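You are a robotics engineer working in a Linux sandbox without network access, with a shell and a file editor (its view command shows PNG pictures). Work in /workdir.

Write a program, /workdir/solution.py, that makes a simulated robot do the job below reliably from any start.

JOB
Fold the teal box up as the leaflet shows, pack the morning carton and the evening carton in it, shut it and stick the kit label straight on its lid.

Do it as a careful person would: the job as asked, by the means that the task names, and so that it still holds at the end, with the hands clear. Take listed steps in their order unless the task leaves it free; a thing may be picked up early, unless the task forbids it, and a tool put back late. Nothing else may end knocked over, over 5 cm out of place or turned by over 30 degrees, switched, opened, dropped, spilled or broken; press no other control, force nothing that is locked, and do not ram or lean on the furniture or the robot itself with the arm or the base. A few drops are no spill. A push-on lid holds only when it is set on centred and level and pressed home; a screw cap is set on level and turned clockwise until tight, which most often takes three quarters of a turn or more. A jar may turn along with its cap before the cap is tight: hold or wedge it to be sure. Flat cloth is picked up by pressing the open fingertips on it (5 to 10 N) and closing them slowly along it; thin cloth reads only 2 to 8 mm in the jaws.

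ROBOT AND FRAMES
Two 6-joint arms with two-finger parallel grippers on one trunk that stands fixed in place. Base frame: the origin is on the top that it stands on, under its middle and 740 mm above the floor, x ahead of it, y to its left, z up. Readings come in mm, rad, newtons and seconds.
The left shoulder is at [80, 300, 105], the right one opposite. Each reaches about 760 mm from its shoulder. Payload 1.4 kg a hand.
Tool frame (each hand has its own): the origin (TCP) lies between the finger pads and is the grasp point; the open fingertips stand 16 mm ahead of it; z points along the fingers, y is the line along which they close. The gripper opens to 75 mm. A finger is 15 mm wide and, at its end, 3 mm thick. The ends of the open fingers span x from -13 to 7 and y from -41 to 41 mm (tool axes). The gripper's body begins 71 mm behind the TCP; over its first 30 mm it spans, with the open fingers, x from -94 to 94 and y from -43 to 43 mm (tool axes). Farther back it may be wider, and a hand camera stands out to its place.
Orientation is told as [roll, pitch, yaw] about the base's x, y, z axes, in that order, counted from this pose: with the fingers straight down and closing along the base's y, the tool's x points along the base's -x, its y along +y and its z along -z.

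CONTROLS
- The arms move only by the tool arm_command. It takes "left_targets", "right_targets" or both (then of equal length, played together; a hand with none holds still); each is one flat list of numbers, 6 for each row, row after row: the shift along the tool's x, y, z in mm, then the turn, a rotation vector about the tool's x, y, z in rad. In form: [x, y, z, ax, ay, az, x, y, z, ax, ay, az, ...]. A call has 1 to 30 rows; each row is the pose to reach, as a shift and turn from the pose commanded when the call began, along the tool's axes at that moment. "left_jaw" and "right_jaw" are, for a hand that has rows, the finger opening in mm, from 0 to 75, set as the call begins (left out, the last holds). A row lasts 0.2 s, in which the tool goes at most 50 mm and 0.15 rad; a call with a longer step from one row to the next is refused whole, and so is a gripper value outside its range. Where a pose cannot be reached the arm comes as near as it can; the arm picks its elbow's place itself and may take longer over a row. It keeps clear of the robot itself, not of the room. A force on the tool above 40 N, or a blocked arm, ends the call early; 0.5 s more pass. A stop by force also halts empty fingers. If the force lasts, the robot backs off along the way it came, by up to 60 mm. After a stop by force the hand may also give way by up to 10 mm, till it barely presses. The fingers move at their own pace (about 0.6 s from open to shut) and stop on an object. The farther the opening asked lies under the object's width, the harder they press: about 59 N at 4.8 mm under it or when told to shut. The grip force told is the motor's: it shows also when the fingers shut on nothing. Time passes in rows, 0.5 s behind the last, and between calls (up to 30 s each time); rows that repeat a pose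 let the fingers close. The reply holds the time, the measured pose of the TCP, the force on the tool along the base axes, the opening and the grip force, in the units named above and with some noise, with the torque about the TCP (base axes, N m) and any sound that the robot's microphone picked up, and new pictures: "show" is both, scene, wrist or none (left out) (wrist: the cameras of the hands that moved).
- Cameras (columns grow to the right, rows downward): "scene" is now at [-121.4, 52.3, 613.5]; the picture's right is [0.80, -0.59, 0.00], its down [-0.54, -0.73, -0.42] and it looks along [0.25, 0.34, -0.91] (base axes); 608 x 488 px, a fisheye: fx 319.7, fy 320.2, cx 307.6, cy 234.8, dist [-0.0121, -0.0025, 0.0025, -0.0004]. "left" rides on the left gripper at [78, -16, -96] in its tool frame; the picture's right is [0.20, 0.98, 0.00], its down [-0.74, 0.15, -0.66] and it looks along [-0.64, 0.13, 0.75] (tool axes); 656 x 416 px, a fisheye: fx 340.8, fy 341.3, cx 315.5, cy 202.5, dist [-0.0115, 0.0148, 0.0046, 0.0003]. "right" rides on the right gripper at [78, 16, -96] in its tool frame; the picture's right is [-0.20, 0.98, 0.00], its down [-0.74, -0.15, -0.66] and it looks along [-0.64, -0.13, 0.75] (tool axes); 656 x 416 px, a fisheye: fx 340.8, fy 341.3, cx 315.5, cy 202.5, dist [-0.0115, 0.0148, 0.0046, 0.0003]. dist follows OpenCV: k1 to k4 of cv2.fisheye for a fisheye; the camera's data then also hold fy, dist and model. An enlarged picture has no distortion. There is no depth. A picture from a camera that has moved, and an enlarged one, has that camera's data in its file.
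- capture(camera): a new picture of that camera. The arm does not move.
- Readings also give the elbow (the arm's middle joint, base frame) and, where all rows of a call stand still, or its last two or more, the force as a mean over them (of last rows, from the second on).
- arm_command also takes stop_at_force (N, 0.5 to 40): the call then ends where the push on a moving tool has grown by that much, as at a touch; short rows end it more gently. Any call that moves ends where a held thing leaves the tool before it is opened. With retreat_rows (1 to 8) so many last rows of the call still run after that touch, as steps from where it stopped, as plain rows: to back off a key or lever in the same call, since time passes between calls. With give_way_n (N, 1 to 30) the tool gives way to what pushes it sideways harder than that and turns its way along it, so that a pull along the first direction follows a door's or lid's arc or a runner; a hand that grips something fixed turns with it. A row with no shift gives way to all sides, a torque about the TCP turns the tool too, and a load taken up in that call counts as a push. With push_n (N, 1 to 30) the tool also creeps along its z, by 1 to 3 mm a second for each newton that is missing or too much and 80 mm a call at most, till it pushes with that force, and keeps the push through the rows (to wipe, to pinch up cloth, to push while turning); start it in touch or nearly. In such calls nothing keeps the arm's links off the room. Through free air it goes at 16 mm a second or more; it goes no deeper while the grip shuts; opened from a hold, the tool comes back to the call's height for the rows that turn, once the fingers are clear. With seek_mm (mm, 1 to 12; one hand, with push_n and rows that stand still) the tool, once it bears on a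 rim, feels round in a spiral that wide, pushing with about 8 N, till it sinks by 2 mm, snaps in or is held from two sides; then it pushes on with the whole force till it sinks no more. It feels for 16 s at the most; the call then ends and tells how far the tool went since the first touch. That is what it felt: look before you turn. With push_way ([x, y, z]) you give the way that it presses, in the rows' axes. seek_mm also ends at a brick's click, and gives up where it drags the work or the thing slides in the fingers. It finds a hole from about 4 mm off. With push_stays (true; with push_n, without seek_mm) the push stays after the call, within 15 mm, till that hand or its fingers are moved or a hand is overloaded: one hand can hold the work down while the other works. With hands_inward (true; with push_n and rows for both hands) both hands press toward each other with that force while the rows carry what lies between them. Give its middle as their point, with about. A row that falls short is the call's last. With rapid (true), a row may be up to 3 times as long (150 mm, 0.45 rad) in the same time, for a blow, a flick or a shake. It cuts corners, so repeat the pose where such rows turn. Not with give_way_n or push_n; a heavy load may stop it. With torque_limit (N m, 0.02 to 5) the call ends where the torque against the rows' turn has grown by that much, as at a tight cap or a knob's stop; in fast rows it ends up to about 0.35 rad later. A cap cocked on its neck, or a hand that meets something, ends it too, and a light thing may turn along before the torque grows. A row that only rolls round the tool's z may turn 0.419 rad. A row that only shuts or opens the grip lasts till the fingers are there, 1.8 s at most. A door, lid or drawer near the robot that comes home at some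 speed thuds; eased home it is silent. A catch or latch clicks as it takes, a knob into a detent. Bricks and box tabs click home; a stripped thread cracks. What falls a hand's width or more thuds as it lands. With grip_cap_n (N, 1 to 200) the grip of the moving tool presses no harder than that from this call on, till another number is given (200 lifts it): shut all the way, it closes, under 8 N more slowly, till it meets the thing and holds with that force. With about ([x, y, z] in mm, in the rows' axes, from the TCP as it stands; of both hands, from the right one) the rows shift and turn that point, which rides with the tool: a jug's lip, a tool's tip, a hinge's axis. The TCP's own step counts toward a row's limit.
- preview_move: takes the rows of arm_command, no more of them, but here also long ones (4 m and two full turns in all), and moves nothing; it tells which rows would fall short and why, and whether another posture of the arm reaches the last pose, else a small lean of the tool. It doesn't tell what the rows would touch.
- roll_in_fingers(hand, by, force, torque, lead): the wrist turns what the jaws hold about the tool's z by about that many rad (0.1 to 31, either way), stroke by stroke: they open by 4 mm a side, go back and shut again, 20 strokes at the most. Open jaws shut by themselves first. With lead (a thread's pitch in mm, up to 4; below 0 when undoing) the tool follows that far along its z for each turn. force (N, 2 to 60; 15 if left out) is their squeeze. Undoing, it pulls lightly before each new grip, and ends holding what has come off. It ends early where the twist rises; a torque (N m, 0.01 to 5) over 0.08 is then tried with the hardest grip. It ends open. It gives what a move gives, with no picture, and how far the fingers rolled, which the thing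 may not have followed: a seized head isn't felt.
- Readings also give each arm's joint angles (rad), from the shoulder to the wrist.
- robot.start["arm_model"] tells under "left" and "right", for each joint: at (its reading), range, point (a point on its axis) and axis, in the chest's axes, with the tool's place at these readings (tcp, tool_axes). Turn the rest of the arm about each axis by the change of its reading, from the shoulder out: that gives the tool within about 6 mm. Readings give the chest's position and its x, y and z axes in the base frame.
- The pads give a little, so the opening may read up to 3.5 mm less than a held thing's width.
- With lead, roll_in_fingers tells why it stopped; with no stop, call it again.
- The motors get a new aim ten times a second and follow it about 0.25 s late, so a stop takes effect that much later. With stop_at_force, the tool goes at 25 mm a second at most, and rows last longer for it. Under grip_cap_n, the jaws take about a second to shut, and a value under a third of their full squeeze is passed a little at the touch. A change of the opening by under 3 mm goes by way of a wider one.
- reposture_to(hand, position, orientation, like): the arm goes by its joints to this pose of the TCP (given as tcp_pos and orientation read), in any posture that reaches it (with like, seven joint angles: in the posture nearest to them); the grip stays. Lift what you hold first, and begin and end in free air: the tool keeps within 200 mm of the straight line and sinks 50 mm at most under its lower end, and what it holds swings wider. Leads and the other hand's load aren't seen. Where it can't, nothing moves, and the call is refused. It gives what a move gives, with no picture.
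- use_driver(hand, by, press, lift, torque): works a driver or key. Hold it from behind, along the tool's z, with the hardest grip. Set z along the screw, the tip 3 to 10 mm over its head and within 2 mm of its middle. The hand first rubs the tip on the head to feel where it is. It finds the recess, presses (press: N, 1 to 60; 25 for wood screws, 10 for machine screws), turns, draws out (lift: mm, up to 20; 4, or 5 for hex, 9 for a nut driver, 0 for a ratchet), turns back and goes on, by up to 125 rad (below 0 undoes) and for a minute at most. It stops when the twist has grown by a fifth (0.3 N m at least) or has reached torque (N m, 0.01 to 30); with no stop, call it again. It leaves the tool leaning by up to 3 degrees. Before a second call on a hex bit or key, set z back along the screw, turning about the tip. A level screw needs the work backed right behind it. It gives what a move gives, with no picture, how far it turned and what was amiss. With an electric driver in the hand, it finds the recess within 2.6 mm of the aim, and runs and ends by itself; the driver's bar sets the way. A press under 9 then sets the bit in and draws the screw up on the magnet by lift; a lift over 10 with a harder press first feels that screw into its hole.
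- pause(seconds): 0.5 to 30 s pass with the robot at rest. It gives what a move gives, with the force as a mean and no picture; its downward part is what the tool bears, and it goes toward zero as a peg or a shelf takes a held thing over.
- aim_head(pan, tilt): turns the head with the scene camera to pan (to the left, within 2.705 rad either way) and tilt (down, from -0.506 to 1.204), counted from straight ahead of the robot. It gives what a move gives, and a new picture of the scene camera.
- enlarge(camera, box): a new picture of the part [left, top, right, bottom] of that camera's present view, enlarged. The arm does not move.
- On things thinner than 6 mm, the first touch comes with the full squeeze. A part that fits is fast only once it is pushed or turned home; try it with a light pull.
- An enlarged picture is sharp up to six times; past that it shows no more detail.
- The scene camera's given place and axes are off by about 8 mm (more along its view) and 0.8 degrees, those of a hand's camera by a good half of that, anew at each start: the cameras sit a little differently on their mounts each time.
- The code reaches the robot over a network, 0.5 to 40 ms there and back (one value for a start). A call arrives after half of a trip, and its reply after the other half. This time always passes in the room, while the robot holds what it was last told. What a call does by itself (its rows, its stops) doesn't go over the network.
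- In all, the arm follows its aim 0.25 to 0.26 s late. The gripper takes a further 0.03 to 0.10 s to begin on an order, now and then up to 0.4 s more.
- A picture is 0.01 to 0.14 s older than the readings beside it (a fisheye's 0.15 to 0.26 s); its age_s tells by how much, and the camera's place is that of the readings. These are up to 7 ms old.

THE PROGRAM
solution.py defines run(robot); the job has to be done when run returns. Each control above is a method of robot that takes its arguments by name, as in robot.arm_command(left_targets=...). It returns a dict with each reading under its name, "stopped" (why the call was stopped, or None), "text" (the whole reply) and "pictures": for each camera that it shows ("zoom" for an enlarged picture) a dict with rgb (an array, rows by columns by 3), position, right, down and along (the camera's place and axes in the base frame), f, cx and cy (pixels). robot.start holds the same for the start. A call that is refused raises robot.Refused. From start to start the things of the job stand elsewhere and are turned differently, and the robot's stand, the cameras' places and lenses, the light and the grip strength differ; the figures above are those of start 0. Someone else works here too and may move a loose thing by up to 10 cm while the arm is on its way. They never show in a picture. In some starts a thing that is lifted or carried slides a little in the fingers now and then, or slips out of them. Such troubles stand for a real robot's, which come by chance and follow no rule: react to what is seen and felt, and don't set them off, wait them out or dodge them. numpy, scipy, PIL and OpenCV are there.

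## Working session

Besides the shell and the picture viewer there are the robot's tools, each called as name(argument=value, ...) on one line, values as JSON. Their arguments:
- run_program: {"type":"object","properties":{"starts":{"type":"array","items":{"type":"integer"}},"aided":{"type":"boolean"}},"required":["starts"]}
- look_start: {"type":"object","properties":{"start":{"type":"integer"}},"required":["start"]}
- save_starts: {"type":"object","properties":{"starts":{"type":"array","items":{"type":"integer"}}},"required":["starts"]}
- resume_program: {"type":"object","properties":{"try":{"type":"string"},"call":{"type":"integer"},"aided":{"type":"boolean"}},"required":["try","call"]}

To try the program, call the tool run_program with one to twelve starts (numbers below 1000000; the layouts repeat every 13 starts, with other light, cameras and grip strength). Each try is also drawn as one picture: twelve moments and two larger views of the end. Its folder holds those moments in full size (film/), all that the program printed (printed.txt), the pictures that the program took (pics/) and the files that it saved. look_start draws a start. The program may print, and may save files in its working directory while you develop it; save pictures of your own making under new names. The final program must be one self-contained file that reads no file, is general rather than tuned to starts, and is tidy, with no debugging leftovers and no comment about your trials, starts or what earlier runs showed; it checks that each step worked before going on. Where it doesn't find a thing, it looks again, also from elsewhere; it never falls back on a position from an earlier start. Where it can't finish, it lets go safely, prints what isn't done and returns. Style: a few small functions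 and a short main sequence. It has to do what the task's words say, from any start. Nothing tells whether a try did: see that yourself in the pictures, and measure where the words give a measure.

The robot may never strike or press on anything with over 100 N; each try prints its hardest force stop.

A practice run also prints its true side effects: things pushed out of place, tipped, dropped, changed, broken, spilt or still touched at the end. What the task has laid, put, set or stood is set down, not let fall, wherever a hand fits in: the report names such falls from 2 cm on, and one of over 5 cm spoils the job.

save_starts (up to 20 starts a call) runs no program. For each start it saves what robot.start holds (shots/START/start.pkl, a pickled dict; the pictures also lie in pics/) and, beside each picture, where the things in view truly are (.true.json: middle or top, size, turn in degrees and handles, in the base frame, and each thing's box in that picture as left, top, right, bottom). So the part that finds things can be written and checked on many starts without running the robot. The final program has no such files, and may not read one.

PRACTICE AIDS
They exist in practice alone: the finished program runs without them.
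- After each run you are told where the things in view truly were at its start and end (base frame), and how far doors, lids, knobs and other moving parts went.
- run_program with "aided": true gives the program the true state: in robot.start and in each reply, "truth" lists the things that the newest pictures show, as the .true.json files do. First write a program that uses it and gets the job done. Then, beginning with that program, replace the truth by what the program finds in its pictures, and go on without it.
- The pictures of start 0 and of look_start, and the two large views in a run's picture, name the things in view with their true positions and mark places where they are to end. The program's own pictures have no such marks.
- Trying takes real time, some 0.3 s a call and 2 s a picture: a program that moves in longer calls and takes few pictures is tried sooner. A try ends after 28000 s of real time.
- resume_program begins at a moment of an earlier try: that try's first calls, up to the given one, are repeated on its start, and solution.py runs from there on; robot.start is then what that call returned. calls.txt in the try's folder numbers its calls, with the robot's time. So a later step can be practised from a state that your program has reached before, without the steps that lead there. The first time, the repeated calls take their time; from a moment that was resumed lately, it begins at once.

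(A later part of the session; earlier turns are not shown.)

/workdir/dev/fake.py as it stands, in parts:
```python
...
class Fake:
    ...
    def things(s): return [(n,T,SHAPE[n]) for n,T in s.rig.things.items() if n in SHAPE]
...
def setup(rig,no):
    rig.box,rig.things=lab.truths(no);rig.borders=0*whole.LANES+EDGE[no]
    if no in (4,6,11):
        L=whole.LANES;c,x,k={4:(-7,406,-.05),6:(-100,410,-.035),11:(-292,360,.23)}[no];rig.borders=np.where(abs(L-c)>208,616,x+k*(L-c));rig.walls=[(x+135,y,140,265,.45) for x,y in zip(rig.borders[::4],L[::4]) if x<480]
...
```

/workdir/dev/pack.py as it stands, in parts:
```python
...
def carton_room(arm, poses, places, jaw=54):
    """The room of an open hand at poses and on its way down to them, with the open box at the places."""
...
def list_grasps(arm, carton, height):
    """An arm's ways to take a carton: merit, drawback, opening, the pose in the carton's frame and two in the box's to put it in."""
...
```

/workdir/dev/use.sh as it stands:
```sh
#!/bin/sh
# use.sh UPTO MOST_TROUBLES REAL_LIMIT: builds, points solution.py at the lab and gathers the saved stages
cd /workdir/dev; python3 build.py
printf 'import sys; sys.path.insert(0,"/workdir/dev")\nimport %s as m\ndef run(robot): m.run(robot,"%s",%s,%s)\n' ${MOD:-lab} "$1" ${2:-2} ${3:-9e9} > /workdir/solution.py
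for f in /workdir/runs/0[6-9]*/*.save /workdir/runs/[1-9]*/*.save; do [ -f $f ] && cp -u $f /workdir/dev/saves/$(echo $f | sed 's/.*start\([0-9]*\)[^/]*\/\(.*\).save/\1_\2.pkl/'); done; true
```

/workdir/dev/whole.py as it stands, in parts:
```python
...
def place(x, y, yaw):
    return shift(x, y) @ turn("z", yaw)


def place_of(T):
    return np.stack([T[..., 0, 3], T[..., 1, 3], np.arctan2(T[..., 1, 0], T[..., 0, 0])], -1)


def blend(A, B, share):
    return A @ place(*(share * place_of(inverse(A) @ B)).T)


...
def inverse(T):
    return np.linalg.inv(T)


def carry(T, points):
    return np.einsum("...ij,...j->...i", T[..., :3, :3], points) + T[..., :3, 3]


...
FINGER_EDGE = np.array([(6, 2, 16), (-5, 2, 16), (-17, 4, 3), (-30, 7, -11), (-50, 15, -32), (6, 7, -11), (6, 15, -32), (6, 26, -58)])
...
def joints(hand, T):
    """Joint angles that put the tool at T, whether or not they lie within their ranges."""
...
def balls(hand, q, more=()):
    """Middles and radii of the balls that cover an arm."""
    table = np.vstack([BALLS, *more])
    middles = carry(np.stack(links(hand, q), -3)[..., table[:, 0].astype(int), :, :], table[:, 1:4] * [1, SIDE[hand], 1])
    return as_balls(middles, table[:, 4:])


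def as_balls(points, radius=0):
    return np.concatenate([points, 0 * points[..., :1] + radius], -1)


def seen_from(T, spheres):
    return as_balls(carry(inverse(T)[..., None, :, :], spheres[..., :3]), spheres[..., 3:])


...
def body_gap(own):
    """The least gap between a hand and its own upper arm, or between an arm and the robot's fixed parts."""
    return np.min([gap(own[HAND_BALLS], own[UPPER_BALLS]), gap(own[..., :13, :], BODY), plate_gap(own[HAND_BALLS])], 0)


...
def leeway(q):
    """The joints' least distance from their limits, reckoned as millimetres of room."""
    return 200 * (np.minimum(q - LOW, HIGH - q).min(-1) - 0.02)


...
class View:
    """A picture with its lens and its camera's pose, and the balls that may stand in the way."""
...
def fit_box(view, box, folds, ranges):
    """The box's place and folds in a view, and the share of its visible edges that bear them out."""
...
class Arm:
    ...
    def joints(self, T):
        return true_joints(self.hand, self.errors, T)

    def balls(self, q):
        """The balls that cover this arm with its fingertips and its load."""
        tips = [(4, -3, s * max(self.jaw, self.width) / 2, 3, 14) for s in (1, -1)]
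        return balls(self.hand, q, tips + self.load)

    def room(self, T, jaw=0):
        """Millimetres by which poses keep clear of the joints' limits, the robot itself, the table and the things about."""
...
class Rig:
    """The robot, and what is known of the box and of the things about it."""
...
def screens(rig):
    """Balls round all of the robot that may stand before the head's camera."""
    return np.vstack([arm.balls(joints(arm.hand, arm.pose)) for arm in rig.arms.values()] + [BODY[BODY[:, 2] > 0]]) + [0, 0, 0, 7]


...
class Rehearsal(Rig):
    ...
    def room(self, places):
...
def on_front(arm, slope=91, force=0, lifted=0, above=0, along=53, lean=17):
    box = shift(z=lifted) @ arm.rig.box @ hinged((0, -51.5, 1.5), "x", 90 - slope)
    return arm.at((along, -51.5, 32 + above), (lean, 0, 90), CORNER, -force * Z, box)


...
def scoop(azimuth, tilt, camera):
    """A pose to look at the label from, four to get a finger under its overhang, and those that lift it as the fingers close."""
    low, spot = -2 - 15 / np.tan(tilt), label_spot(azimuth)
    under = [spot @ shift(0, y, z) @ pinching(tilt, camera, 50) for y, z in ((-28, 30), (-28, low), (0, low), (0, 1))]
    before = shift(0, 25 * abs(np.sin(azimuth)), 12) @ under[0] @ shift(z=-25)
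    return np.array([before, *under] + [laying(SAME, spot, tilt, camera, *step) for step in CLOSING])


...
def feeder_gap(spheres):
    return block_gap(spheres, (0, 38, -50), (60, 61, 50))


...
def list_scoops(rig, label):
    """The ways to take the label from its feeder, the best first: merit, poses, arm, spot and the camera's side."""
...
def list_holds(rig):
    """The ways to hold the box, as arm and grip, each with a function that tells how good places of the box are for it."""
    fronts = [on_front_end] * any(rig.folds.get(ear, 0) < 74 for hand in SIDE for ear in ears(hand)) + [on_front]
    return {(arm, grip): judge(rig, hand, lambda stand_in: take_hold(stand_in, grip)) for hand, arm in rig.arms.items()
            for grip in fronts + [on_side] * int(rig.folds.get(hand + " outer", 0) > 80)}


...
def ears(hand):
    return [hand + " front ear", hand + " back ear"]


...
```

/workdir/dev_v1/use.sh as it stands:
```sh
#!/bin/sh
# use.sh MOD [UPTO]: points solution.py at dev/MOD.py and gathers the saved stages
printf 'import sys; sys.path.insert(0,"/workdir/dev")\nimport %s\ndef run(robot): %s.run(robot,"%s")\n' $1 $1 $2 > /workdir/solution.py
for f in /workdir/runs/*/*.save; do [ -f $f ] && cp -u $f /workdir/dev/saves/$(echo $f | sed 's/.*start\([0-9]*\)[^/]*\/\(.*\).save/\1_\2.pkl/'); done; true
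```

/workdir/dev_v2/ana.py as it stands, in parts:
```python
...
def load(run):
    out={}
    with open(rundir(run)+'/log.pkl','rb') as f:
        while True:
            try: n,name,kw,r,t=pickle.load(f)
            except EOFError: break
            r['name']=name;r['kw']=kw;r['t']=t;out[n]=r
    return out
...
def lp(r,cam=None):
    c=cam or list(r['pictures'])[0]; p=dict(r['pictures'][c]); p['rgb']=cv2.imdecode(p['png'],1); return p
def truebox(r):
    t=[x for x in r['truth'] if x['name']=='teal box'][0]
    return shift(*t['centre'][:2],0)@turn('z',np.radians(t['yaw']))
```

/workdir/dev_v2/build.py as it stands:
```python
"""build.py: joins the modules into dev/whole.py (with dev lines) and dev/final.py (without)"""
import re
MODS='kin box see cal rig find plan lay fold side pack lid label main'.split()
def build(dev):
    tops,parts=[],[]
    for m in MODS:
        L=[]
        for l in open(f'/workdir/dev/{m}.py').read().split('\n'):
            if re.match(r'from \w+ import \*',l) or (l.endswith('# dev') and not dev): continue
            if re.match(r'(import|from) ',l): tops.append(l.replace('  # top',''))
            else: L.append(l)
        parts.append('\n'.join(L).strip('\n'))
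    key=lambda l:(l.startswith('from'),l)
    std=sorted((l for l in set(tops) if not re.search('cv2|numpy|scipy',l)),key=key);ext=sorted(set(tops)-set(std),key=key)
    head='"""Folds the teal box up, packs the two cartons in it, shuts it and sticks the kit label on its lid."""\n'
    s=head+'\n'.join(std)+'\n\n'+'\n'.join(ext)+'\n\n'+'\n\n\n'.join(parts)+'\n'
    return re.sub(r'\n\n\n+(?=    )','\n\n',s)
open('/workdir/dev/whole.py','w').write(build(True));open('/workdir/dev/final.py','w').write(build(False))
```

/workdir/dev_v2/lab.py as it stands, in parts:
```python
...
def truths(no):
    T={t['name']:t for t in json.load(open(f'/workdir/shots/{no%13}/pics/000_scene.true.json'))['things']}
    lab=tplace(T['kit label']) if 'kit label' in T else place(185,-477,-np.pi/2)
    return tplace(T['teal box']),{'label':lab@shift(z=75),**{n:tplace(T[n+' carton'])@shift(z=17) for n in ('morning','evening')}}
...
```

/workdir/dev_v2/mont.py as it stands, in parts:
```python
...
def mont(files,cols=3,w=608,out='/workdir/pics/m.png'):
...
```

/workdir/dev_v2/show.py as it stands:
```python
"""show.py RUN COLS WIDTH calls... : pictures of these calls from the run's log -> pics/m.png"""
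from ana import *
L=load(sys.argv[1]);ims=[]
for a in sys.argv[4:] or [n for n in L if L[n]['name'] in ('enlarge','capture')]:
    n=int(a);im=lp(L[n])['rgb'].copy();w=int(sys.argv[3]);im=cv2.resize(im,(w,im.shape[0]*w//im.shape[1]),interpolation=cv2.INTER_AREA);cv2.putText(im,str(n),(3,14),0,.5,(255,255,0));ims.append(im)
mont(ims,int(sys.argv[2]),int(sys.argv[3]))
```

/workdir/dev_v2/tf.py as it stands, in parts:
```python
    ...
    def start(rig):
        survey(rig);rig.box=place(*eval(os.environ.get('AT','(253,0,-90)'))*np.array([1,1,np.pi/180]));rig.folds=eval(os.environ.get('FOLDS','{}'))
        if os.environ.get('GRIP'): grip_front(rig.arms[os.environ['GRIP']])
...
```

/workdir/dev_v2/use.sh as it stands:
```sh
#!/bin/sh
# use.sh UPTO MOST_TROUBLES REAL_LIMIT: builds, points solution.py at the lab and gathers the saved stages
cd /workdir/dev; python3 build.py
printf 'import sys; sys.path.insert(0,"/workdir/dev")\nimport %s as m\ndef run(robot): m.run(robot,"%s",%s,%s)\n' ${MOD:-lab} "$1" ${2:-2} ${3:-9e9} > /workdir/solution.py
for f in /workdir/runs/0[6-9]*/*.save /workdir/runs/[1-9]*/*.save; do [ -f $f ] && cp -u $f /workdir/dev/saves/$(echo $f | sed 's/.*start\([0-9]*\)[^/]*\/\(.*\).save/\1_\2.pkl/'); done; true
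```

```bash
cd /workdir/dev; cat > s_.py <<'E'
from lab import *
class R: pass
no=10
s=pickle.load(open(f'/workdir/shots/{no}/start.pkl','rb'));R.start=s
rig=Rig(R);rig.box,th=truths(no);lab=th['label'];print(place_of(lab)*[1,1,57.3])
for m,p,a,sp,c in list_scoops(rig,lab)[:2]:
    q=a.joints(lab@p);print(round(m),a.room(lab@p),leeway(q),body_gap(balls(a.hand,q)),feeder_gap(seen_from(lab,balls(a.hand,q)[...,1:,:])),q[[0,3]].round(2),sep='\n')
for az in (90,100,110):
  for t in (25,30,35,40):
    p=scoop(np.radians(az),np.radians(t),1);a=rig.arms['left'];q=a.joints(lab@p)
    finger = as_balls(carry(p[3], (FINGER_EDGE[:-1] + 25 * Y)))
    print(az,t,a.room(lab@p).round(),feeder_gap(finger).round(1),feeder_gap(seen_from(lab,balls(a.hand,q)[...,1:,:])).min().round())
E
python3 s_.py; grep -l "scooped" ../runs/07*_start{10,23,36,49,62}/out.txt 2>/dev/null
```

```text
[266. 375. 127.]
18
[-0.1 32.4 72.3 76.9 66.7 57.9 52.3 47.9 45.1 45.3 45.4]
[-0.1 32.4 78.2 89.9 66.7 57.9 52.3 47.9 45.1 45.3 45.4]
[55.2 69.6 72.3 76.9 76.1 76.1 76.6 75.8 75.7 75.2 74.8]
[46.4 46.  33.8 27.5 45.7 45.7 45.7 45.7 45.7 45.7 45.8]
[[-0.9  0.   1.7  1.5  1.1 -0.3]
 [-0.7  0.1  2.   1.1  1.  -0.1]]
-11
[-14.5  15.5  60.7  71.9  49.1  38.6  31.3  25.7  22.1  22.3  22.4]
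[-14.5  15.5  60.7  71.9  49.1  38.6  31.3  25.7  22.1  22.3  22.4]
[58.1 69.1 75.6 74.3 73.6 72.6 70.8 69.8 69.4 69.3 69.2]
[46.1 45.9 38.  30.8 45.6 45.6 45.7 45.6 45.6 45.6 45.6]
[[-0.8  0.1  1.6  1.6  1.1 -0.4]
 [-0.7  0.2  1.9  1.2  1.1 -0.2]]
90 25 [ 5. 37. 75. 81. 69. 60. 53. 49. 45. 46. 46.] 4.0 25.0
90 30 [-0. 32. 72. 77. 67. 58. 52. 48. 45. 45. 45.] 4.0 28.0
90 35 [-7. 27. 69. 73. 63. 55. 50. 46. 43. 44. 44.] 4.0 28.0
90 40 [-15.  19.  58.  70.  58.  50.  46.  43.  40.  41.  41.] 4.0 28.0
100 25 [18. 51. 77. 88. 84. 74. 68. 63. 60. 60. 60.] 0.9 23.0
100 30 [14. 50. 73. 84. 83. 76. 70. 65. 62. 63. 63.] 0.6 25.0
100 35 [10. 47. 69. 79. 78. 76. 71. 67. 64. 64. 64.] 0.3 25.0
100 40 [ 4. 42. 65. 74. 73. 72. 70. 67. 64. 65. 65.] 0.1 25.0
110 25 [30. 65. 80. 97. 98. 88. 82. 77. 74. 74. 74.] -2.0 21.0
110 30 [29. 67. 75. 91. 94. 93. 87. 83. 80. 80. 80.] -2.6 23.0
110 35 [27. 67. 70. 85. 88. 86. 86. 87. 85. 85. 85.] -3.2 24.0
110 40 [23. 66. 65. 79. 81. 80. 79. 80. 81. 79. 78.] -3.7 24.0
```

```bash
cd /workdir/dev; cat > s_.py <<'E'
from ana import *
import whole
ims=[]
for run,ns in (('78_52',[393,7,8,9]),('78_61',[7,8,9,5])):
    L=load(run)
    for n in ns:
        v=whole.View(lp(L[n]));c=v.colours
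        im=(c@np.array([[0,150,150],[255,220,0],[160,0,255],[255,255,255]],np.float32)).clip(0,255).astype(np.uint8)
        ims.append(cv2.resize(im,(240,180)))
mont(ims,4,240)
E
(python3 s_.py &) ; python3 build.py; OMP_NUM_THREADS=1 python3 fake.py 10 2>&1 | tail -22 | cut -c1-170
```

```text
10 calls 311 time 791 box [ 297.8 -111.    -1.8]
```

View /workdir/pics/m.png

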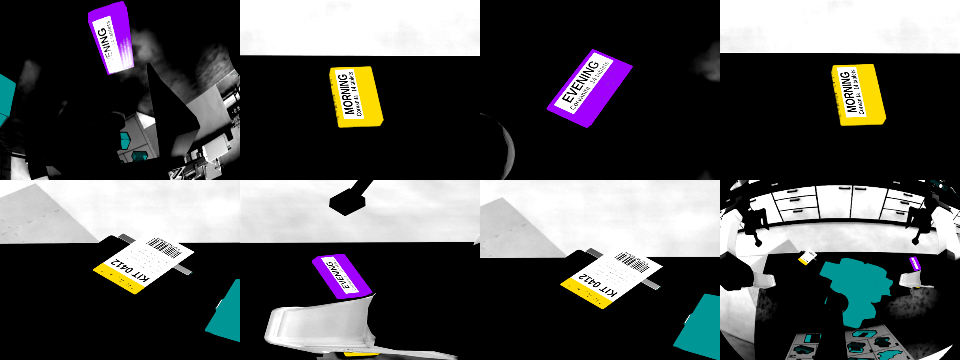

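```bash
cd /workdir/dev; sh use.sh "" 1 9e9; mkdir -p /tmp/dry && cp *.py /tmp/dry/ && cd /tmp/dry && (OMP_NUM_THREADS=1 nohup nice python3 fake.py 0,1,2,3,4,5,6,7,8,9,11,12 > /tmp/dry/all.txt 2>&1 &) ; sleep 1; grep -n "workdir/dev" /tmp/dry/{fake,geo,lab}.py | cut -c1-120; cat /workdir/solution.py
```

```text
/tmp/dry/lab.py:33:            d=pickle.load(open(min(glob.glob(f'/workdir/dev/saves/{NO()}_*.pkl'),key=lambda f:abs(flo
import sys; sys.path.insert(0,"/workdir/dev")
import lab as m
def run(robot): m.run(robot,"",1,9e9)
```

resume_program(try="078_start62", call=440, aided=true)

```text
start 62: the program ran to its end; ended at 1295 s after 106 calls; force stops 0; side effects: none; picture: runs/079_start62/film.png
truly, at the start (base frame, mm): teal box middle [262.0, -20.0, 2.0], turned 93.0 degrees; morning carton middle [205.0, -449.0, 9.0], turned 78.0 degrees; teal box inside top [258.0, -20.0, 3.0], turned 93.0 degrees; evening carton middle [261.0, -321.0, 9.0], turned 141.0 degrees; kit label middle [266.0, 375.0, 75.0], turned 127.0 degrees; label feeder middle [234.0, 351.0, 38.0], turned 127.0 degrees; teal box left inner wall middle [273.0, -202.0, 2.0], turned to -0.0 degrees (shut 90.0, open 0.0); teal box left wall top middle [271.0, -170.0, 2.0], turned to -0.0 degrees (shut 90.0, open 0.0); teal box left front ear middle [348.0, -122.0, 2.0], turned to -0.0 degrees (shut 90.0, open 0.0); teal box right inner wall middle [251.0, 163.0, 2.0], turned to -0.0 degrees (shut 90.0, open 0.0); teal box left outer wall middle [269.0, -138.0, 2.0], turned to -0.0 degrees (shut 90.0, open 0.0); teal box right front ear middle [335.0, 92.0, 2.0], turned to -0.0 degrees (shut 90.0, open 0.0); teal box right wall top middle [253.0, 131.0,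 2.0], turned to -0.0 degrees (shut 90.0, open 0.0); teal box right outer wall middle [255.0, 98.0, 2.0], turned to -0.0 degrees (shut 90.0, open 0.0); teal box left back ear middle [189.0, -132.0, 2.0], turned to 0.0 degrees (shut 90.0, open 0.0); teal box front wall middle [342.0, -15.0, 2.0], turned to 0.0 degrees (shut 90.0, open 0.0)
truly, at the end (base frame, mm): teal box middle [262.0, -129.0, 2.0], turned -50.0 degrees; kit label middle [269.0, -144.0, 60.0], turned 129.0 degrees; label feeder middle [234.0, 351.0, 38.0], turned 127.0 degrees; teal box right wall top middle [317.0, -194.0, 61.0], turned to 83.4 degrees (shut 90.0, open 0.0); teal box right front ear middle [292.0, -215.0, 32.0], turned to 89.5 degrees (shut 90.0, open 0.0); teal box right outer wall middle [319.0, -197.0, 31.0], turned to 89.6 degrees (shut 90.0, open 0.0); teal box right inner wall middle [314.0, -191.0, 33.0], turned to 95.9 degrees (shut 90.0, open 0.0); teal box right lid wing middle [311.0, -186.0, 37.0], turned to 94.8 degrees (shut 90.0, open 0.0); teal box lid middle [262.0, -129.0, 58.0], turned to 91.3 degrees (shut 90.0, open 0.0); teal box front wall middle [220.0, -164.0, 30.0], turned to 82.8 degrees (shut 90.0, open 0.0); teal box tuck flap middle [224.0, -160.0, 30.0], turned to 88.0 degrees (shut 90.0, open 0.0); teal box back wall middle [301.0, -96.0, 31.0], turned to 91.3 degrees (shut 90.0, open 0.0); teal box left wall top middle [207.0, -64.0, 61.0], turned to 86.8 degrees (shut 90.0, open 0.0); teal box left lid wing middle [215.0, -72.0, 37.0], turned to 99.5 degrees (shut 90.0, open 0.0); teal box left front ear middle [182.0, -85.0, 32.0], turned to 89.9 degrees (shut 90.0, open 0.0); teal box left inner wall middle [210.0, -67.0, 32.0], turned to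 92.5 degrees (shut 90.0, open 0.0)
truly, parts that move: teal box left inner wall turns from 90 (shut) to 0 (open) degrees: -0 at the start, -3.1 to 95.6 on the way, 92.5 at the end; teal box left wall top turns from 90 (shut) to 0 (open) degrees: -0 at the start, -4.2 to 88.5 on the way, 86.8 at the end; teal box left front ear turns from 90 (shut) to 0 (open) degrees: -0 at the start, -0 to 155.2 on the way, 89.9 at the end; teal box right inner wall turns from 90 (shut) to 0 (open) degrees: -0 at the start, -0.7 to 99.6 on the way, 95.9 at the end; teal box left outer wall turns from 90 (shut) to 0 (open) degrees: -0 at the start, -3.1 to 90.4 on the way, 89.5 at the end; teal box right front ear turns from 90 (shut) to 0 (open) degrees: -0 at the start, -0 to 147.9 on the way, 89.5 at the end; teal box right wall top turns from 90 (shut) to 0 (open) degrees: -0 at the start, -1 to 98.7 on the way, 83.4 at the end; teal box right outer wall turns from 90 (shut) to 0 (open) degrees: -0 at the start, -0 to 90.4 on the way, 89.6 at the end
```

```bash
cd /workdir/dev; cut -c1-200 ../runs/079_start62/out.txt | sed 's/box\[[^ ]* //; s/[lr]W[0-9]* //g'; cat /tmp/dry/all.txt | cut -c1-170
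```

```text
[440] >> shut_lid left -6  
[440] better left 15 [ 275.8 -107.6  -55.4]  
[444] located q0.92 B(282.0 -112.6 -49.6) err(0.6 0.0 -0.2) B90/89 
[448] gripped l:(55.5 -47.6 26.9) e(2.5 3.4 -5.1) F(0.6 -0.3 -5.5) w2.4  B89 F89 lI92 lT87 rI96
[449] located q0.86 B(284.3 -110.4 -50.4) err(0.6 0.4 0.0) B89/89 
[450] slid [ 275.8 -107.6  -55.4] l:(47.1 -51.8 28.4) e(0.1 2.9 -5.1) F(0.5 -0.3 -5.4) w2.4  B89 F90 lI92 lT87 rI96
[451] located q0.83 B(278.3 -108.0 -54.2) err(1.1 0.0 -0.9) B89/89 
[455] located q0.90 B(278.1 -107.6 -54.2) err(0.7 0.1 -0.8) B90/89 
[458] rim held r:(80.9 -9.0 66.5) e(-3.5 0.6 2.8) F(0.2 -0.0 -11.7) w0.0  B89 F90 rI96 rT83 tuck54
[461] lid [16 16 -5 75] x[0. 0.] l:(14.6 33.6 139.5) e(2.6 3.4 -1.4) F(-0.7 -2.0 -0.5) w75.0  F87 lT87 lid10 rI96 rT83 tuck56
[462] lid [16 16 -5 75] x[-0.4  0.3] l:(15.0 32.2 139.6) e(3.0 2.0 -1.3) F(-0.7 -2.1 -0.2) w75.0  F87 lT87 lid11 rI96 rT83 tuck56
[463] lid [32 17 -9 75] x[-0.7  0.5] l:(14.1 10.3 129.3) e(2.1 1.3 -2.2) F(-0.1 -2.6 -0.3) w75.0  F86 lT87 lid26 rI96 rT83 tuck55
[464] lid [ 48  17 -14  75] x[-0.8  0.9] l:(12.4 -10.4 115.6) e(0.4 -1.6 -1.3) F(0.3 -2.2 -0.7) w75.0  F86 lT87 lid44 rI96 rT83 tuck55
[465] located q0.80 B(272.7 -109.5 -51.0) err(0.3 -0.2 -0.6) B107/89 lid112/44 
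[466] lid [ 48  17 -14  56] x[-0.5  1.1] l:(12.3 -14.6 117.6) e(0.3 -5.8 0.8) F(-0.5 -1.4 -1.4) w55.9  F86 lT87 lid43 rI96 rT83 tuck55
[467] lid [ 48  17 -14  56] x[0.3 1.1] l:(12.1 -14.4 117.9) e(0.1 -5.6 1.1) F(0.1 -0.6 -0.8) w55.9  F86 lT87 lid43 rI96 rT83 tuck55
[468] lid [ 48  17 -14  56] x[1.  1.1] l:(11.4 -12.0 117.8) e(-0.6 -3.2 0.9) F(0.5 -0.1 -0.2) w55.9  F86 lT87 lid42 rI96 rT83 tuck55
[469] lid [48 18 -8 42] x[1.5 1.1] l:(7.8 -12.8 122.1) e(-4.2 -4.7 5.9) F(0.2 0.6 -1.6) w42.2  F86 lT87 lid41 rI96 rT83 tuck65
[470] lid [48 18 -8 42] x[1.9 0.3] l:(7.5 -10.6 120.6) e(-4.5 -2.6 4.5) F(0.3 0.7 -2.0) w42.2  F86 lT87 lid41 rI96 rT83 tuck70
[471] lid [48 18 -8 42] x[ 2.2 -0.4] l:(7.7 -10.9 119.4) e(-4.3 -2.8 3.3) F(0.3 1.0 -2.2) w42.2  F86 lT87 lid41 rI96 rT83 tuck73
[472] lid [50 27  2 42] x[ 2.4 -0.8] l:(7.5 -6.7 112.8) e(-4.5 -3.6 4.6) F(0.1 3.5 -3.9) w42.4  F86 lT87 lid44 rI96 rT83 tuck99
[473] lid [50 27  2 42] x[ 2.8 -1.5] l:(7.2 -6.8 112.2) e(-4.8 -3.8 4.0) F(0.2 3.9 -4.4) w42.4  F86 lT87 lid44 rI96 rT83 tuck100
[474] lid [50 27  2 42] x[ 3.  -2.1] l:(7.5 -5.4 111.8) e(-4.5 -2.3 3.5) F(0.2 3.9 -5.0) w42.4  F86 lT87 lid44 rI96 rT83 tuck103
[475] lid [53 37  5 42] x[ 3.  -2.7] l:(12.2 14.3 96.4) e(0.2 11.8 -2.9) F(0.5 3.9 -6.2) w42.4  F86 lT87 lid61 rI96 rT83 tuck116
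[476] lid [53 37  5 42] x[ 1.5 -2.1] l:(12.6 15.0 95.9) e(0.6 12.5 -3.4) F(0.6 2.5 -5.5) w42.1  F86 lT87 lid61 rI96 rT83 tuck116
[477] lid [53 37  5 42] x[-0.1 -1.5] l:(12.8 15.0 95.2) e(0.8 12.5 -4.1) F(0.5 1.1 -5.0) w42.1  F86 lT87 lid62 rI96 rT83 tuck116
[478] lid [59 37 10 42] x[-1.6 -0.8] l:(14.2 10.3 92.2) e(2.2 11.6 -1.7) F(-0.1 -0.0 -3.7) w42.1  F86 lT87 lid66 rI96 rT83 tuck116
[479] lid [59 37 10 42] x[-3.  -0.4] l:(14.7 8.4 91.9) e(2.7 9.7 -2.0) F(-0.6 -0.9 -4.1) w42.4  F86 lT87 lid64 rI96 rT83 tuck115
[480] lid [59 37 10 42] x[-3.  0.] l:(14.7 7.9 91.9) e(2.7 9.2 -2.1) F(-0.6 -0.9 -3.6) w42.4  F86 lT87 lid64 rI96 rT83 tuck115
[481] lid [65 37 16 42] x[-3.   0.5] l:(14.3 1.2 91.2) e(2.3 5.7 2.9) F(-0.6 -0.1 -3.1) w42.4  F86 lT87 lid64 rI96 rT83 tuck111
[482] lid [65 37 16 42] x[-3.   0.1] l:(14.1 0.6 90.5) e(2.1 5.1 2.3) F(-1.2 -0.0 -3.9) w42.5  F86 lT87 lid65 rI96 rT83 tuck110
[483] lid [65 37 16 42] x[-3.  -0.2] l:(14.0 0.7 90.4) e(2.0 5.2 2.1) F(-1.3 -0.1 -4.2) w42.5  F86 lT87 lid65 rI96 rT83 tuck110
[484] lid [72 37 22 42] x[-3.  -0.5] l:(13.6 -2.7 85.1) e(1.6 4.7 3.8) F(-0.5 0.2 -3.1) w42.3  F86 lT87 lid71 rI96 rT83 tuck110
[485] lid [72 37 22 42] x[-3. -1.] l:(13.6 -3.1 83.4) e(1.6 4.4 2.2) F(-0.6 0.3 -3.8) w42.5  F86 lT87 lid72 rI96 rT83 tuck108
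[486] lid [72 37 22 42] x[-3.  -1.3] l:(13.8 -3.4 82.5) e(1.8 4.0 1.2) F(-0.6 0.4 -4.0) w42.5  F86 lT87 lid73 rI96 rT83 tuck108
[487] lid [74 37 22 42] x[0. 0.] l:(13.7 -3.8 79.6) e(1.7 4.4 0.5) F(-0.6 0.1 -3.8) w42.4  F86 lT87 lid76 rI96 rT83 tuck106
[488] lid [75 38 16 52] x[0. 0.] l:(17.0 -0.6 74.5) e(5.0 7.0 -3.4) F(-0.4 -0.5 -3.0) w51.7  F83 lT87 lid81 rI96 rT83 tuck93
[489] lid [76 40 10 62] x[0. 0.] l:(16.7 5.5 77.2) e(4.7 11.4 0.9) F(-1.4 -1.5 -4.8) w62.3  F83 lT87 lid76 rI96 rT83 tuck94
[490] lid [86 38  0 62] x[0. 0.] l:(16.3 2.9 64.3) e(4.3 10.3 -4.0) F(-0.3 -1.6 -3.9) w62.3  F83 lT87 lid91 rI96 rT83 tuck88
[491] lid [95 38  0 62] x[0. 0.] l:(15.1 2.3 65.0) e(3.1 9.2 5.2) F(-1.8 -0.9 -11.0) w61.6  F83 lT87 lid92 rI96 rT83 tuck86
[497] located q0.92 B(271.3 -108.2 -50.8) err(0.5 0.5 -0.4) B89/88 
=== call 498 t=1200 real=209 shut_box
[501] lid probes [0 0 0 0 0 0 0 0 0 0 0 0 0 0 0 0 0 0 0 0 0 0 0 0 0 0] l:(153.9 -9.5 116.8) e(3.8 0.4 1.8) F(-1.1 0.0 -1.7) w75.2  B88 F83 lI92 lT87 lid92 tuck86
=== call 503 t=1209 real=220 place_label
[503] grasp 25 16 left [ 15. -33.  90.] 30  
[506] hand sees label 70.72 [-1.  2.  0.]  
[507] scooped l:(359.6 333.7 87.2) e(-0.4 0.1 -1.3) F(0.9 0.1 1.7) w49.8  B88 F83 lid92 rI96 rT83 tuck86
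[508] closing [([264.0, 367.0, 90.0], 127.0, 0)] l:(362.8 332.9 96.9) e(-0.6 -1.0 -1.0) F(1.0 0.5 1.9) w40.0  B88 F83 lid92 rI96 rT83 tuck86
[509] closing [([265.0, 367.0, 95.0], 127.0, 24)] l:(366.5 333.6 103.5) e(1.7 -0.3 -0.8) F(0.1 0.1 1.0) w30.2  B88 F83 lid92 rI96 rT83 tuck86
[510] closing [([272.0, 365.0, 98.0], 143.0, 35)] l:(365.9 334.0 109.1) e(1.9 0.1 -1.1) F(0.5 0.4 2.0) w21.1  B88 F83 lid92 rI96 rT83 tuck86
[511] closing [([276.0, 362.0, 102.0], 146.0, 51)] l:(362.4 333.9 114.7) e(1.3 0.2 -0.5) F(0.3 0.3 1.4) w13.0  B88 F83 lid92 rI96 rT83 tuck86
[512] closing [([276.0, 361.0, 103.0], 146.0, 53)] l:(363.8 334.8 114.9) e(-0.4 0.9 1.4) F(0.8 0.4 1.6) w6.0  B88 F83 lid92 rI96 rT83 tuck86
[513] closing [([273.0, 361.0, 102.0], 144.0, 53)] l:(366.4 333.2 112.4) e(-0.4 -0.9 0.5) F(0.7 0.3 1.3) w0.2  B88 F83 lid92 rI96 rT83 tuck86
[514] taken [([266.0, 361.0, 147.0], 141.0, 48)] l:(367.1 326.5 161.4) e(-0.1 0.4 -0.5) F(0.9 0.4 2.0) w0.2  B88 F83 lid92 rI96 rT83 tuck86
[515] located q0.91 B(271.1 -108.4 -50.8) err(0.5 0.3 -0.4) B89/88 
[517] located q0.92 B(271.1 -108.3 -50.7) err(0.4 0.2 -0.3) B89/88 
[518] label 70.48 [4.9 3.9 9. ]  
[518] held [-3.   0.6  9.8] tilt 60  
[520] presser 18 (30, 12, 0)  
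[522] pinned [([280.0, -120.0, 66.0], 129.0, 4)] l:(-7.4 34.9 62.2) e(0.5 -0.8 -1.3) F(0.9 0.4 0.5) w0.2 r:(31.0 -0.9 62.3) e(-1.0 -0.9 -1.2) F(-0.4 -0.1 -6.8) w0.0  B88 F83 lW100
=== call 525 t=1252 real=302 stick_label
[525] presser 18 (30, -12, 0)  
[533] located q0.72 B(270.9 -110.4 -50.9) err(0.4 0.0 -0.6) B92/91 
[534] label 0.57 None  
TROUBLE the label is lost ['find_label']
[534] then l:(345.9 358.5 211.2) e(0.3 0.2 2.5) F(-0.2 0.6 -1.2) w0.0 r:(247.7 -124.6 210.8) e(-2.6 0.7 2.1) F(0.7 0.1 -1.1) w0.0  B91 F83 lid91 rI96 rT83 tuck88
[535] located q0.92 B(271.1 -110.2 -50.8) err(0.4 0.3 -0.4) B92/91 
[535] presser 18 (30, -12, 0)  
[541] poor fit 0.55  
[543] located q0.91 B(263.0 -132.2 -50.7) err(0.4 0.3 -0.3) B92/91 
[544] label 0.58 None  
TROUBLE the label is lost ['find_label']
[544] then l:(356.2 380.7 209.8) e(0.1 1.2 1.1) F(-0.1 -0.1 -0.3) w0.0 r:(236.2 -106.4 212.4) e(-1.6 0.1 3.7) F(0.9 0.4 -1.7) w0.0  B91 F83 lT87 lid91 rI96 rT83 tuck88
0 calls 306 time 801 box [280.1 120.1  -1.3]
1 calls 355 time 929 box [ 240.2 -120.3   -1.6]
2 [244] follow 158.0 [0.8 1.1 0.2]: Lcam/label 3.9
2 [247] >> fold_wing right -10: Lcam/label 2.8
2 calls 346 time 905 box [ 258.7 -122.8   -1.8]
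3 calls 298 time 787 box [252.6  81.5  -1.2]
4 [300] presser 13 (45, 12, 90): LIMIT right J6 -0.11
4 calls 308 time 803 box [302.8 -83.4  -1.2]
5 calls 320 time 836 box [245.1  58.1  -1.2]
6 [203] put: LIMIT left J4 -0.065, Lcam/Lupper 1.6
6 [206] >> fold_wing left -4: LIMIT left J4 -0.065
6 calls 309 time 800 box [ 319.9 -106.7   -1.5]
7 calls 329 time 851 box [ 244.7 -117.    -1.7]
8 [124] slid [ 183.8 -132.1 -139.2]: Rcam/Rupper -5.2
8 [171] over: Lf+0/label 1.9
8 [182] pressed: Lpla/label 3.2
8 [187] clamped: Lpla/label 3.2
8 [277] follow 158.0 [0.8 1.  0.1]: Lcam/label 3.9
8 [280] >> fold_wing right -12: Lcam/label 2.8
8 calls 386 time 1021 box [ 262.3 -125.8   -1.5]
9 calls 340 time 892 box [ 259.1 -112.7   -1.8]
11 calls 331 time 860 box [190.5 -67.1  -2.4]
12 [299] presser 18 (30, 12, 0): LIMIT left J6 -0.057
12 calls 306 time 796 box [259.9  73.4  -1.4]
```

View /workdir/runs/079_start62/film.png

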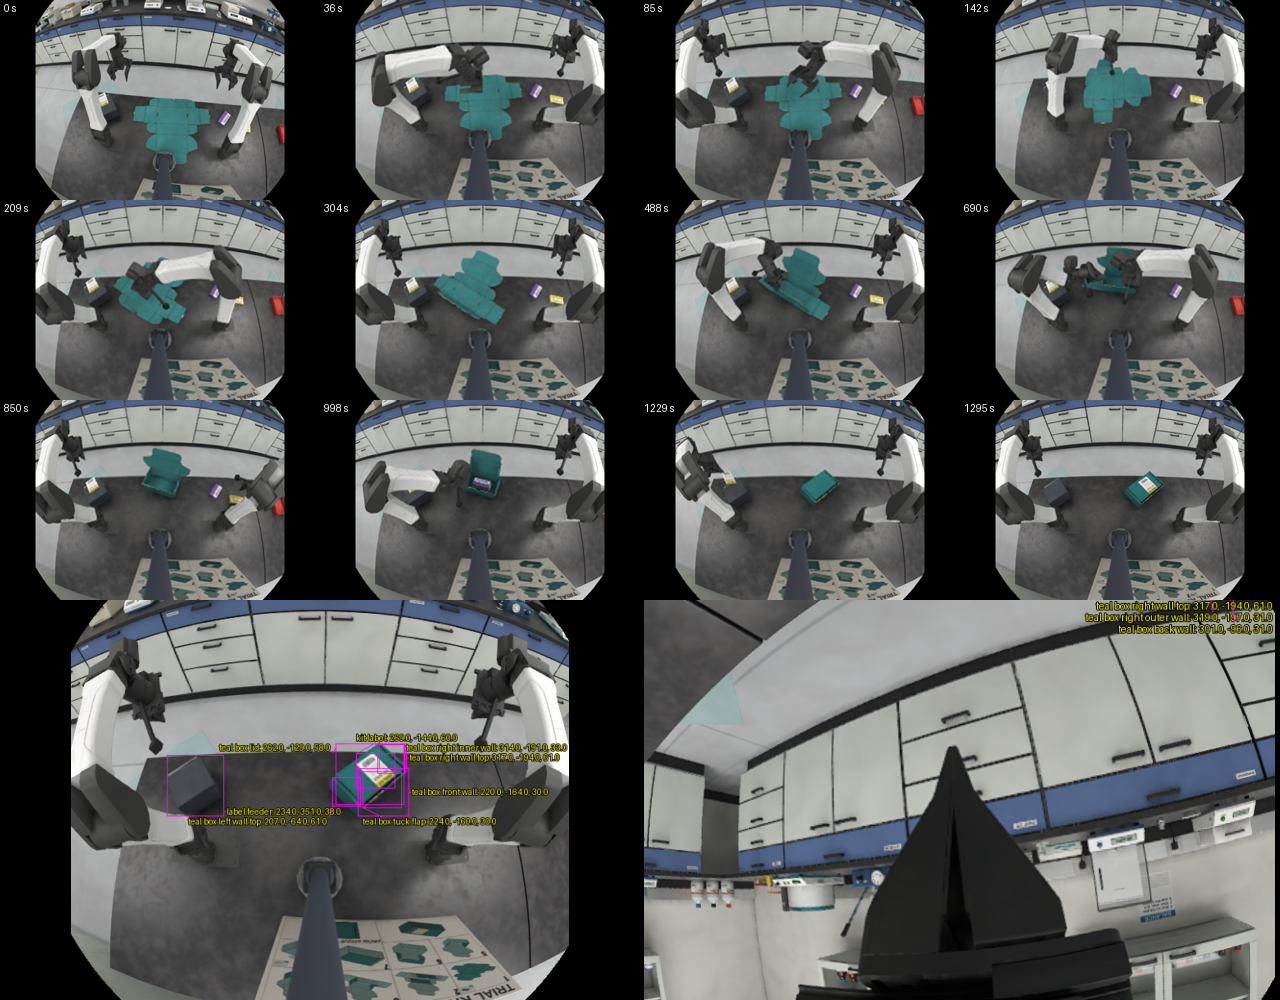

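```bash
cd /workdir/dev; python3 show.py 79_62 3 400 465 501 544; grep -B8 -A2 "^\[124\] slid" /tmp/fake_start8/out.txt | cut -c1-150; grep -E "pack|better|grasp" /tmp/fake_start6/out.txt | tail -12 | cut -c1-120; cat > s_.py <<'E'
from ana import *
import lab,pickle,glob
from lab import *
d=pickle.load(open(glob.glob('saves/62_1073*.pkl')[0],'rb'));L=load('79_62')
class R: start=L[464]
rig=Rig(R)
for h,a in d['arms'].items(): rig.arms[h].errors=a['errors']
v=View(lp(L[465]),d['scene_error'],screens(rig));B=place(278.1,-107.6,np.radians(-54.2));T=d['gauge']@truebox(L[464])
for lid,ranges in ((40,{}),(44,{}),(48,{}),(52,{}),(48,{'lid':(35,55)})):
    b,f,s=fit_box(v,B,{**d['folds'],'back':90,'lid':lid},ranges);print(lid,ranges,place_of(inverse(T)@b)*[1,1,57.3],round(s,2),f['lid'])
E
python3 s_.py
```

```text
[106] better left 9 [ 263.5 -234.7  -93.5]  
[107] slid [ 263.5 -234.7  -93.5] r:(56.0 -50.4 36.0) e(-1.6 0.5 1.2) F(-0.0 0.0 -8.0) w0.0  
[110] follow 43.0 [-0.5 -0.6  0.1] l:(115.7 36.5 34.6) e(0.4 0.7 -0.2) F(-0.9 -0.9 0.0) w1.0  
[111] follow 101.0 [-0.   0.5  0.5] l:(86.8 22.3 39.1) e(0.7 0.0 -0.7) F(-1.3 0.2 0.0) w1.0  
[112] follow 158.0 [ 0.4  0.4 -0. ] l:(56.2 40.5 38.4) e(0.2 -0.5 -0.6) F(-0.5 1.2 -0.0) w1.0  
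[115] >> raise_side left -40  
[115] better left 11 [ 180.  -134.5 -135.9]  
[122] gripped r:(52.6 -50.2 32.7) e(-0.4 0.8 0.7) F(-0.0 -0.1 -8.0) w0.0  
[124] slid [ 183.8 -132.1 -139.2] r:(46.7 -51.7 34.6) e(-1.3 -0.7 1.0) F(-0.0 0.0 -8.0) w0.0  
[126] tight route 11 [24.7 15.7] r:(48.0 -76.6 81.2) e(0.0 0.0 -0.0) F(-0.0 0.0 -0.0) w50.0  
[131] gripped l:(52.3 -49.9 34.2) e(-0.7 1.1 2.2) F(0.0 -0.1 -8.0) w0.0  
[54] better right 14 [213.6 -61.3 -76.3]  
[68] better right 15 [234.6 -54.4 -80.8]  
[115] better left 15 [259.2 -58.5 -80.3]  
[186] >> pack left 5  
[186] better left 5 [259.2 -58.5 -80.3]  
[186] grasp 12 left 75.0  
[196] >> pack left -20  
[196] better left -19 [239.5  -9.6 -84.1]  
[196] grasp -20 left 75.0  
[206] better left 15 [255.4 -48.4 -83.5]  
[241] better left 13 [ 319.9 -106.7  -84.7]  
[286] grasp 54 13 right [  7.  -29.7  20. ] 45  Traceback (most recent call last):
  File "/workdir/dev/s_.py", line 4, in <module>
    d=pickle.load(open(glob.glob('saves/62_1073*.pkl')[0],'rb'));L=load('79_62')
                       ~~~~~~~~~~~~~~~~~~~~~~~~~~~~~~~^^^
IndexError: list index out of range
```

View /workdir/pics/m.png

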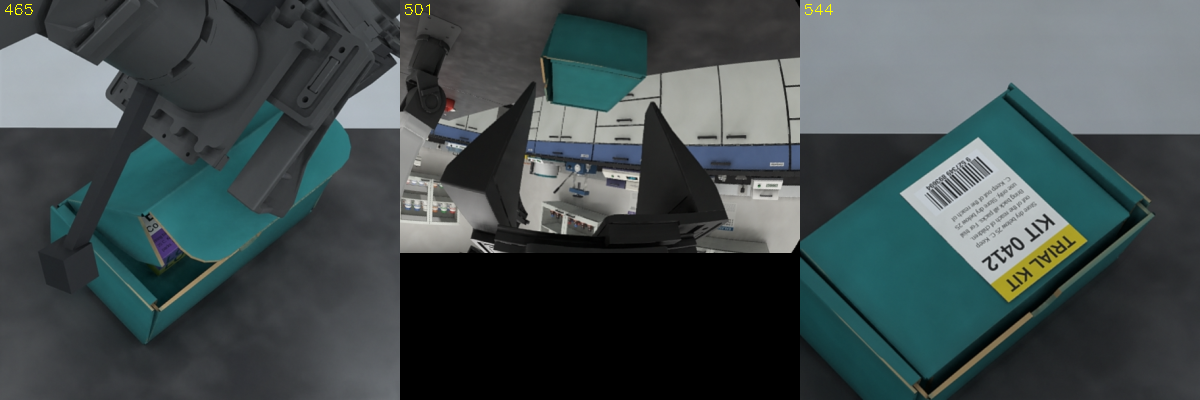

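```bash
cd /workdir/dev; sed -i "s/62_1073\*/62_107[23]*/" s_.py; python3 s_.py; cat > t_.py <<'E'
from lab import *
import fake
class R: pass
def mk(no):
    R.start=pickle.load(open(f'/workdir/shots/{no}/start.pkl','rb'));rig=Rig(R);fake.setup(rig,no);return rig
rig=mk(8);rig.box=place(263.5,-234.7,np.radians(-93.5));rig.folds={'back':70,'front':55,**dict.fromkeys(ears('left')+ears('right'),88)}
H=list_holds(rig);goal=place(183.8,-132.1,np.radians(-139.2));P=np.array([blend(rig.box,goal,s) for s in np.linspace(0,1,11)])
for (a,g),m in H.items(): print(a.hand,g.__name__,m(P))
a=rig.arms['right'];T=inverse(rig.box)@on_front(a)[0];print(body_gap(balls('right',a.joints(P@T))))
m=H[a,on_front];l=H[rig.arms['left'],on_front]
for yaw in (-70,-90,-110,-130):
    print(yaw)
    for x in (200,230,260): Q=place(x+0*np.arange(7),np.arange(-240,-50,30),np.radians(yaw)+0*np.arange(7));print('  ',x,m(Q).round(),l(Q).round())
rig=mk(6);rig.box=place(259,-58,np.radians(-80));rig.folds={'back':90};c=rig.things.pop('evening');rig.things.pop('morning');print(place_of(c)*[1,1,57.3])
for a in rig.arms.values():
    for m,d,j,t,p in sorted(list_grasps(a,c,20),key=lambda g:g[1]-g[0])[:5]: print(a.hand,round(m),round(d),j,carton_room(a,c@t,rig.box,j).round(),carton_room(a,rig.box@p,rig.box).round(),a.joints(c@t))
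E
python3 t_.py
```

```text
40 {} [ 0.3 -0.2 -0.5] 0.8 42.72293068601463
44 {} [ 0.3 -0.2 -0.5] 0.82 43.96245643270515
48 {} [ 0.4 -0.2 -0.5] 0.8 45.656341973017
52 {} [ 0.3 -0.2 -0.5] 0.66 51.26119031762502
48 {'lid': (35, 55)} [ 0.3 -0.2 -0.5] 0.82 44.343338779491255
left on_front [-35.8   6.7  13.3  14.   14.6   9.9   4.   11.9  14.6  15.   13.3]
right on_front [-16.3 -23.  -22.9 -23.1 -43.4 -58.1 -63.1 -50.2 -31.6 -10.1  12.8]
[ 28.5  18.7  12.5   7.  -15.3 -34.8 -43.1 -31.2 -10.   13.8  37.9]
-70
   200 [ -83.  -50.  -63. -205. -153. -217. -178.] [ -99.  -28.  -30. -165. -139. -204. -181.]
   230 [ -42.  -16.  -25. -127. -170. -226. -205.] [ -81.  -11.   -6. -111. -170. -226. -208.]
   260 [ -53.  -12.  -63. -283. -224. -287. -253.] [-105.  -54.  -63. -283. -224. -287. -257.]
-90
   200 [ -74.  -64.  -83. -195. -234. -265. -288.] [ -22.   -3.  -30. -153. -184. -225. -274.]
   230 [ -46.  -39.  -68. -208. -186. -264. -246.] [   6.   10.  -32. -186. -161. -246. -249.]
   260 [ -17.  -11.  -48. -237. -195. -230. -234.] [ -46.   13.  -36. -237. -195. -230. -239.]
-110
   200 [-103.  -92. -126. -267. -239. -257. -231.] [ -47.  -24.  -67. -202. -185. -229. -243.]
   230 [ -47.  -28.  -54. -108. -279. -272. -228.] [ -81.   13.    8.  -46. -240. -256. -250.]
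   260 [ -47.  -43.  -55.  -61.  -76. -106. -221.] [-105.  -17.  -10.  -19.  -51. -107. -245.]
-130
   200 [-156. -150.  -66.  -30.  -15.  -59. -226.] [-182.  -94.   -6.   15.    4.  -68. -263.]
   230 [ -52.  -56.  -47.  -28.   -3.  -24. -225.] [ -85.  -44.   15.   15.   13.  -36. -262.]
   260 [-103.  -99.  -84.  -64.  -40.  -55. -147.] [-129. -127.  -51.  -34.  -36.  -73. -185.]
[127. 210.  85.]
left 0 14 75.0 7.0 [-131.  -96.] [ 1.2  0.   2.3  1.1  1.6 -0.2]
left -5 10 75.0 7.0 [-135.  -77.] [ 1.1 -0.1  2.4  1.   1.5 -0.4]
left -13 7 75.0 -3.0 [-141.   -5.] [ 1.2 -0.3  2.5  0.9  1.6 -0.5]
left -27 6 75.0 -10.0 [-147.   10.] [ 1.1 -0.5  2.6  0.9  1.5 -0.6]
left -34 0 58 -11.0 [-156.    7.] [ 0.6 -0.5  2.6  1.1  1.2 -1. ]
right -13 8 75.0 -1.0 [-12. -98.] [ 1.4  0.5  1.7  0.4  1.4 -0.3]
right -24 7 75.0 -7.0 [ -9. -80.] [ 1.4  0.6  1.4  0.6  1.4 -0.3]
right -37 1 75.0 -13.0 [ -9. -74.] [ 1.4  0.7  1.3  0.7  1.4 -0. ]
right -37 2 75.0 -13.0 [-12. -93.] [ 1.4  0.6  1.5  0.4  1.4 -0. ]
right -36 3 58 -11.0 [-10. -59.] [ 1.3  0.8  1.   1.   1.3 -0.1]
```

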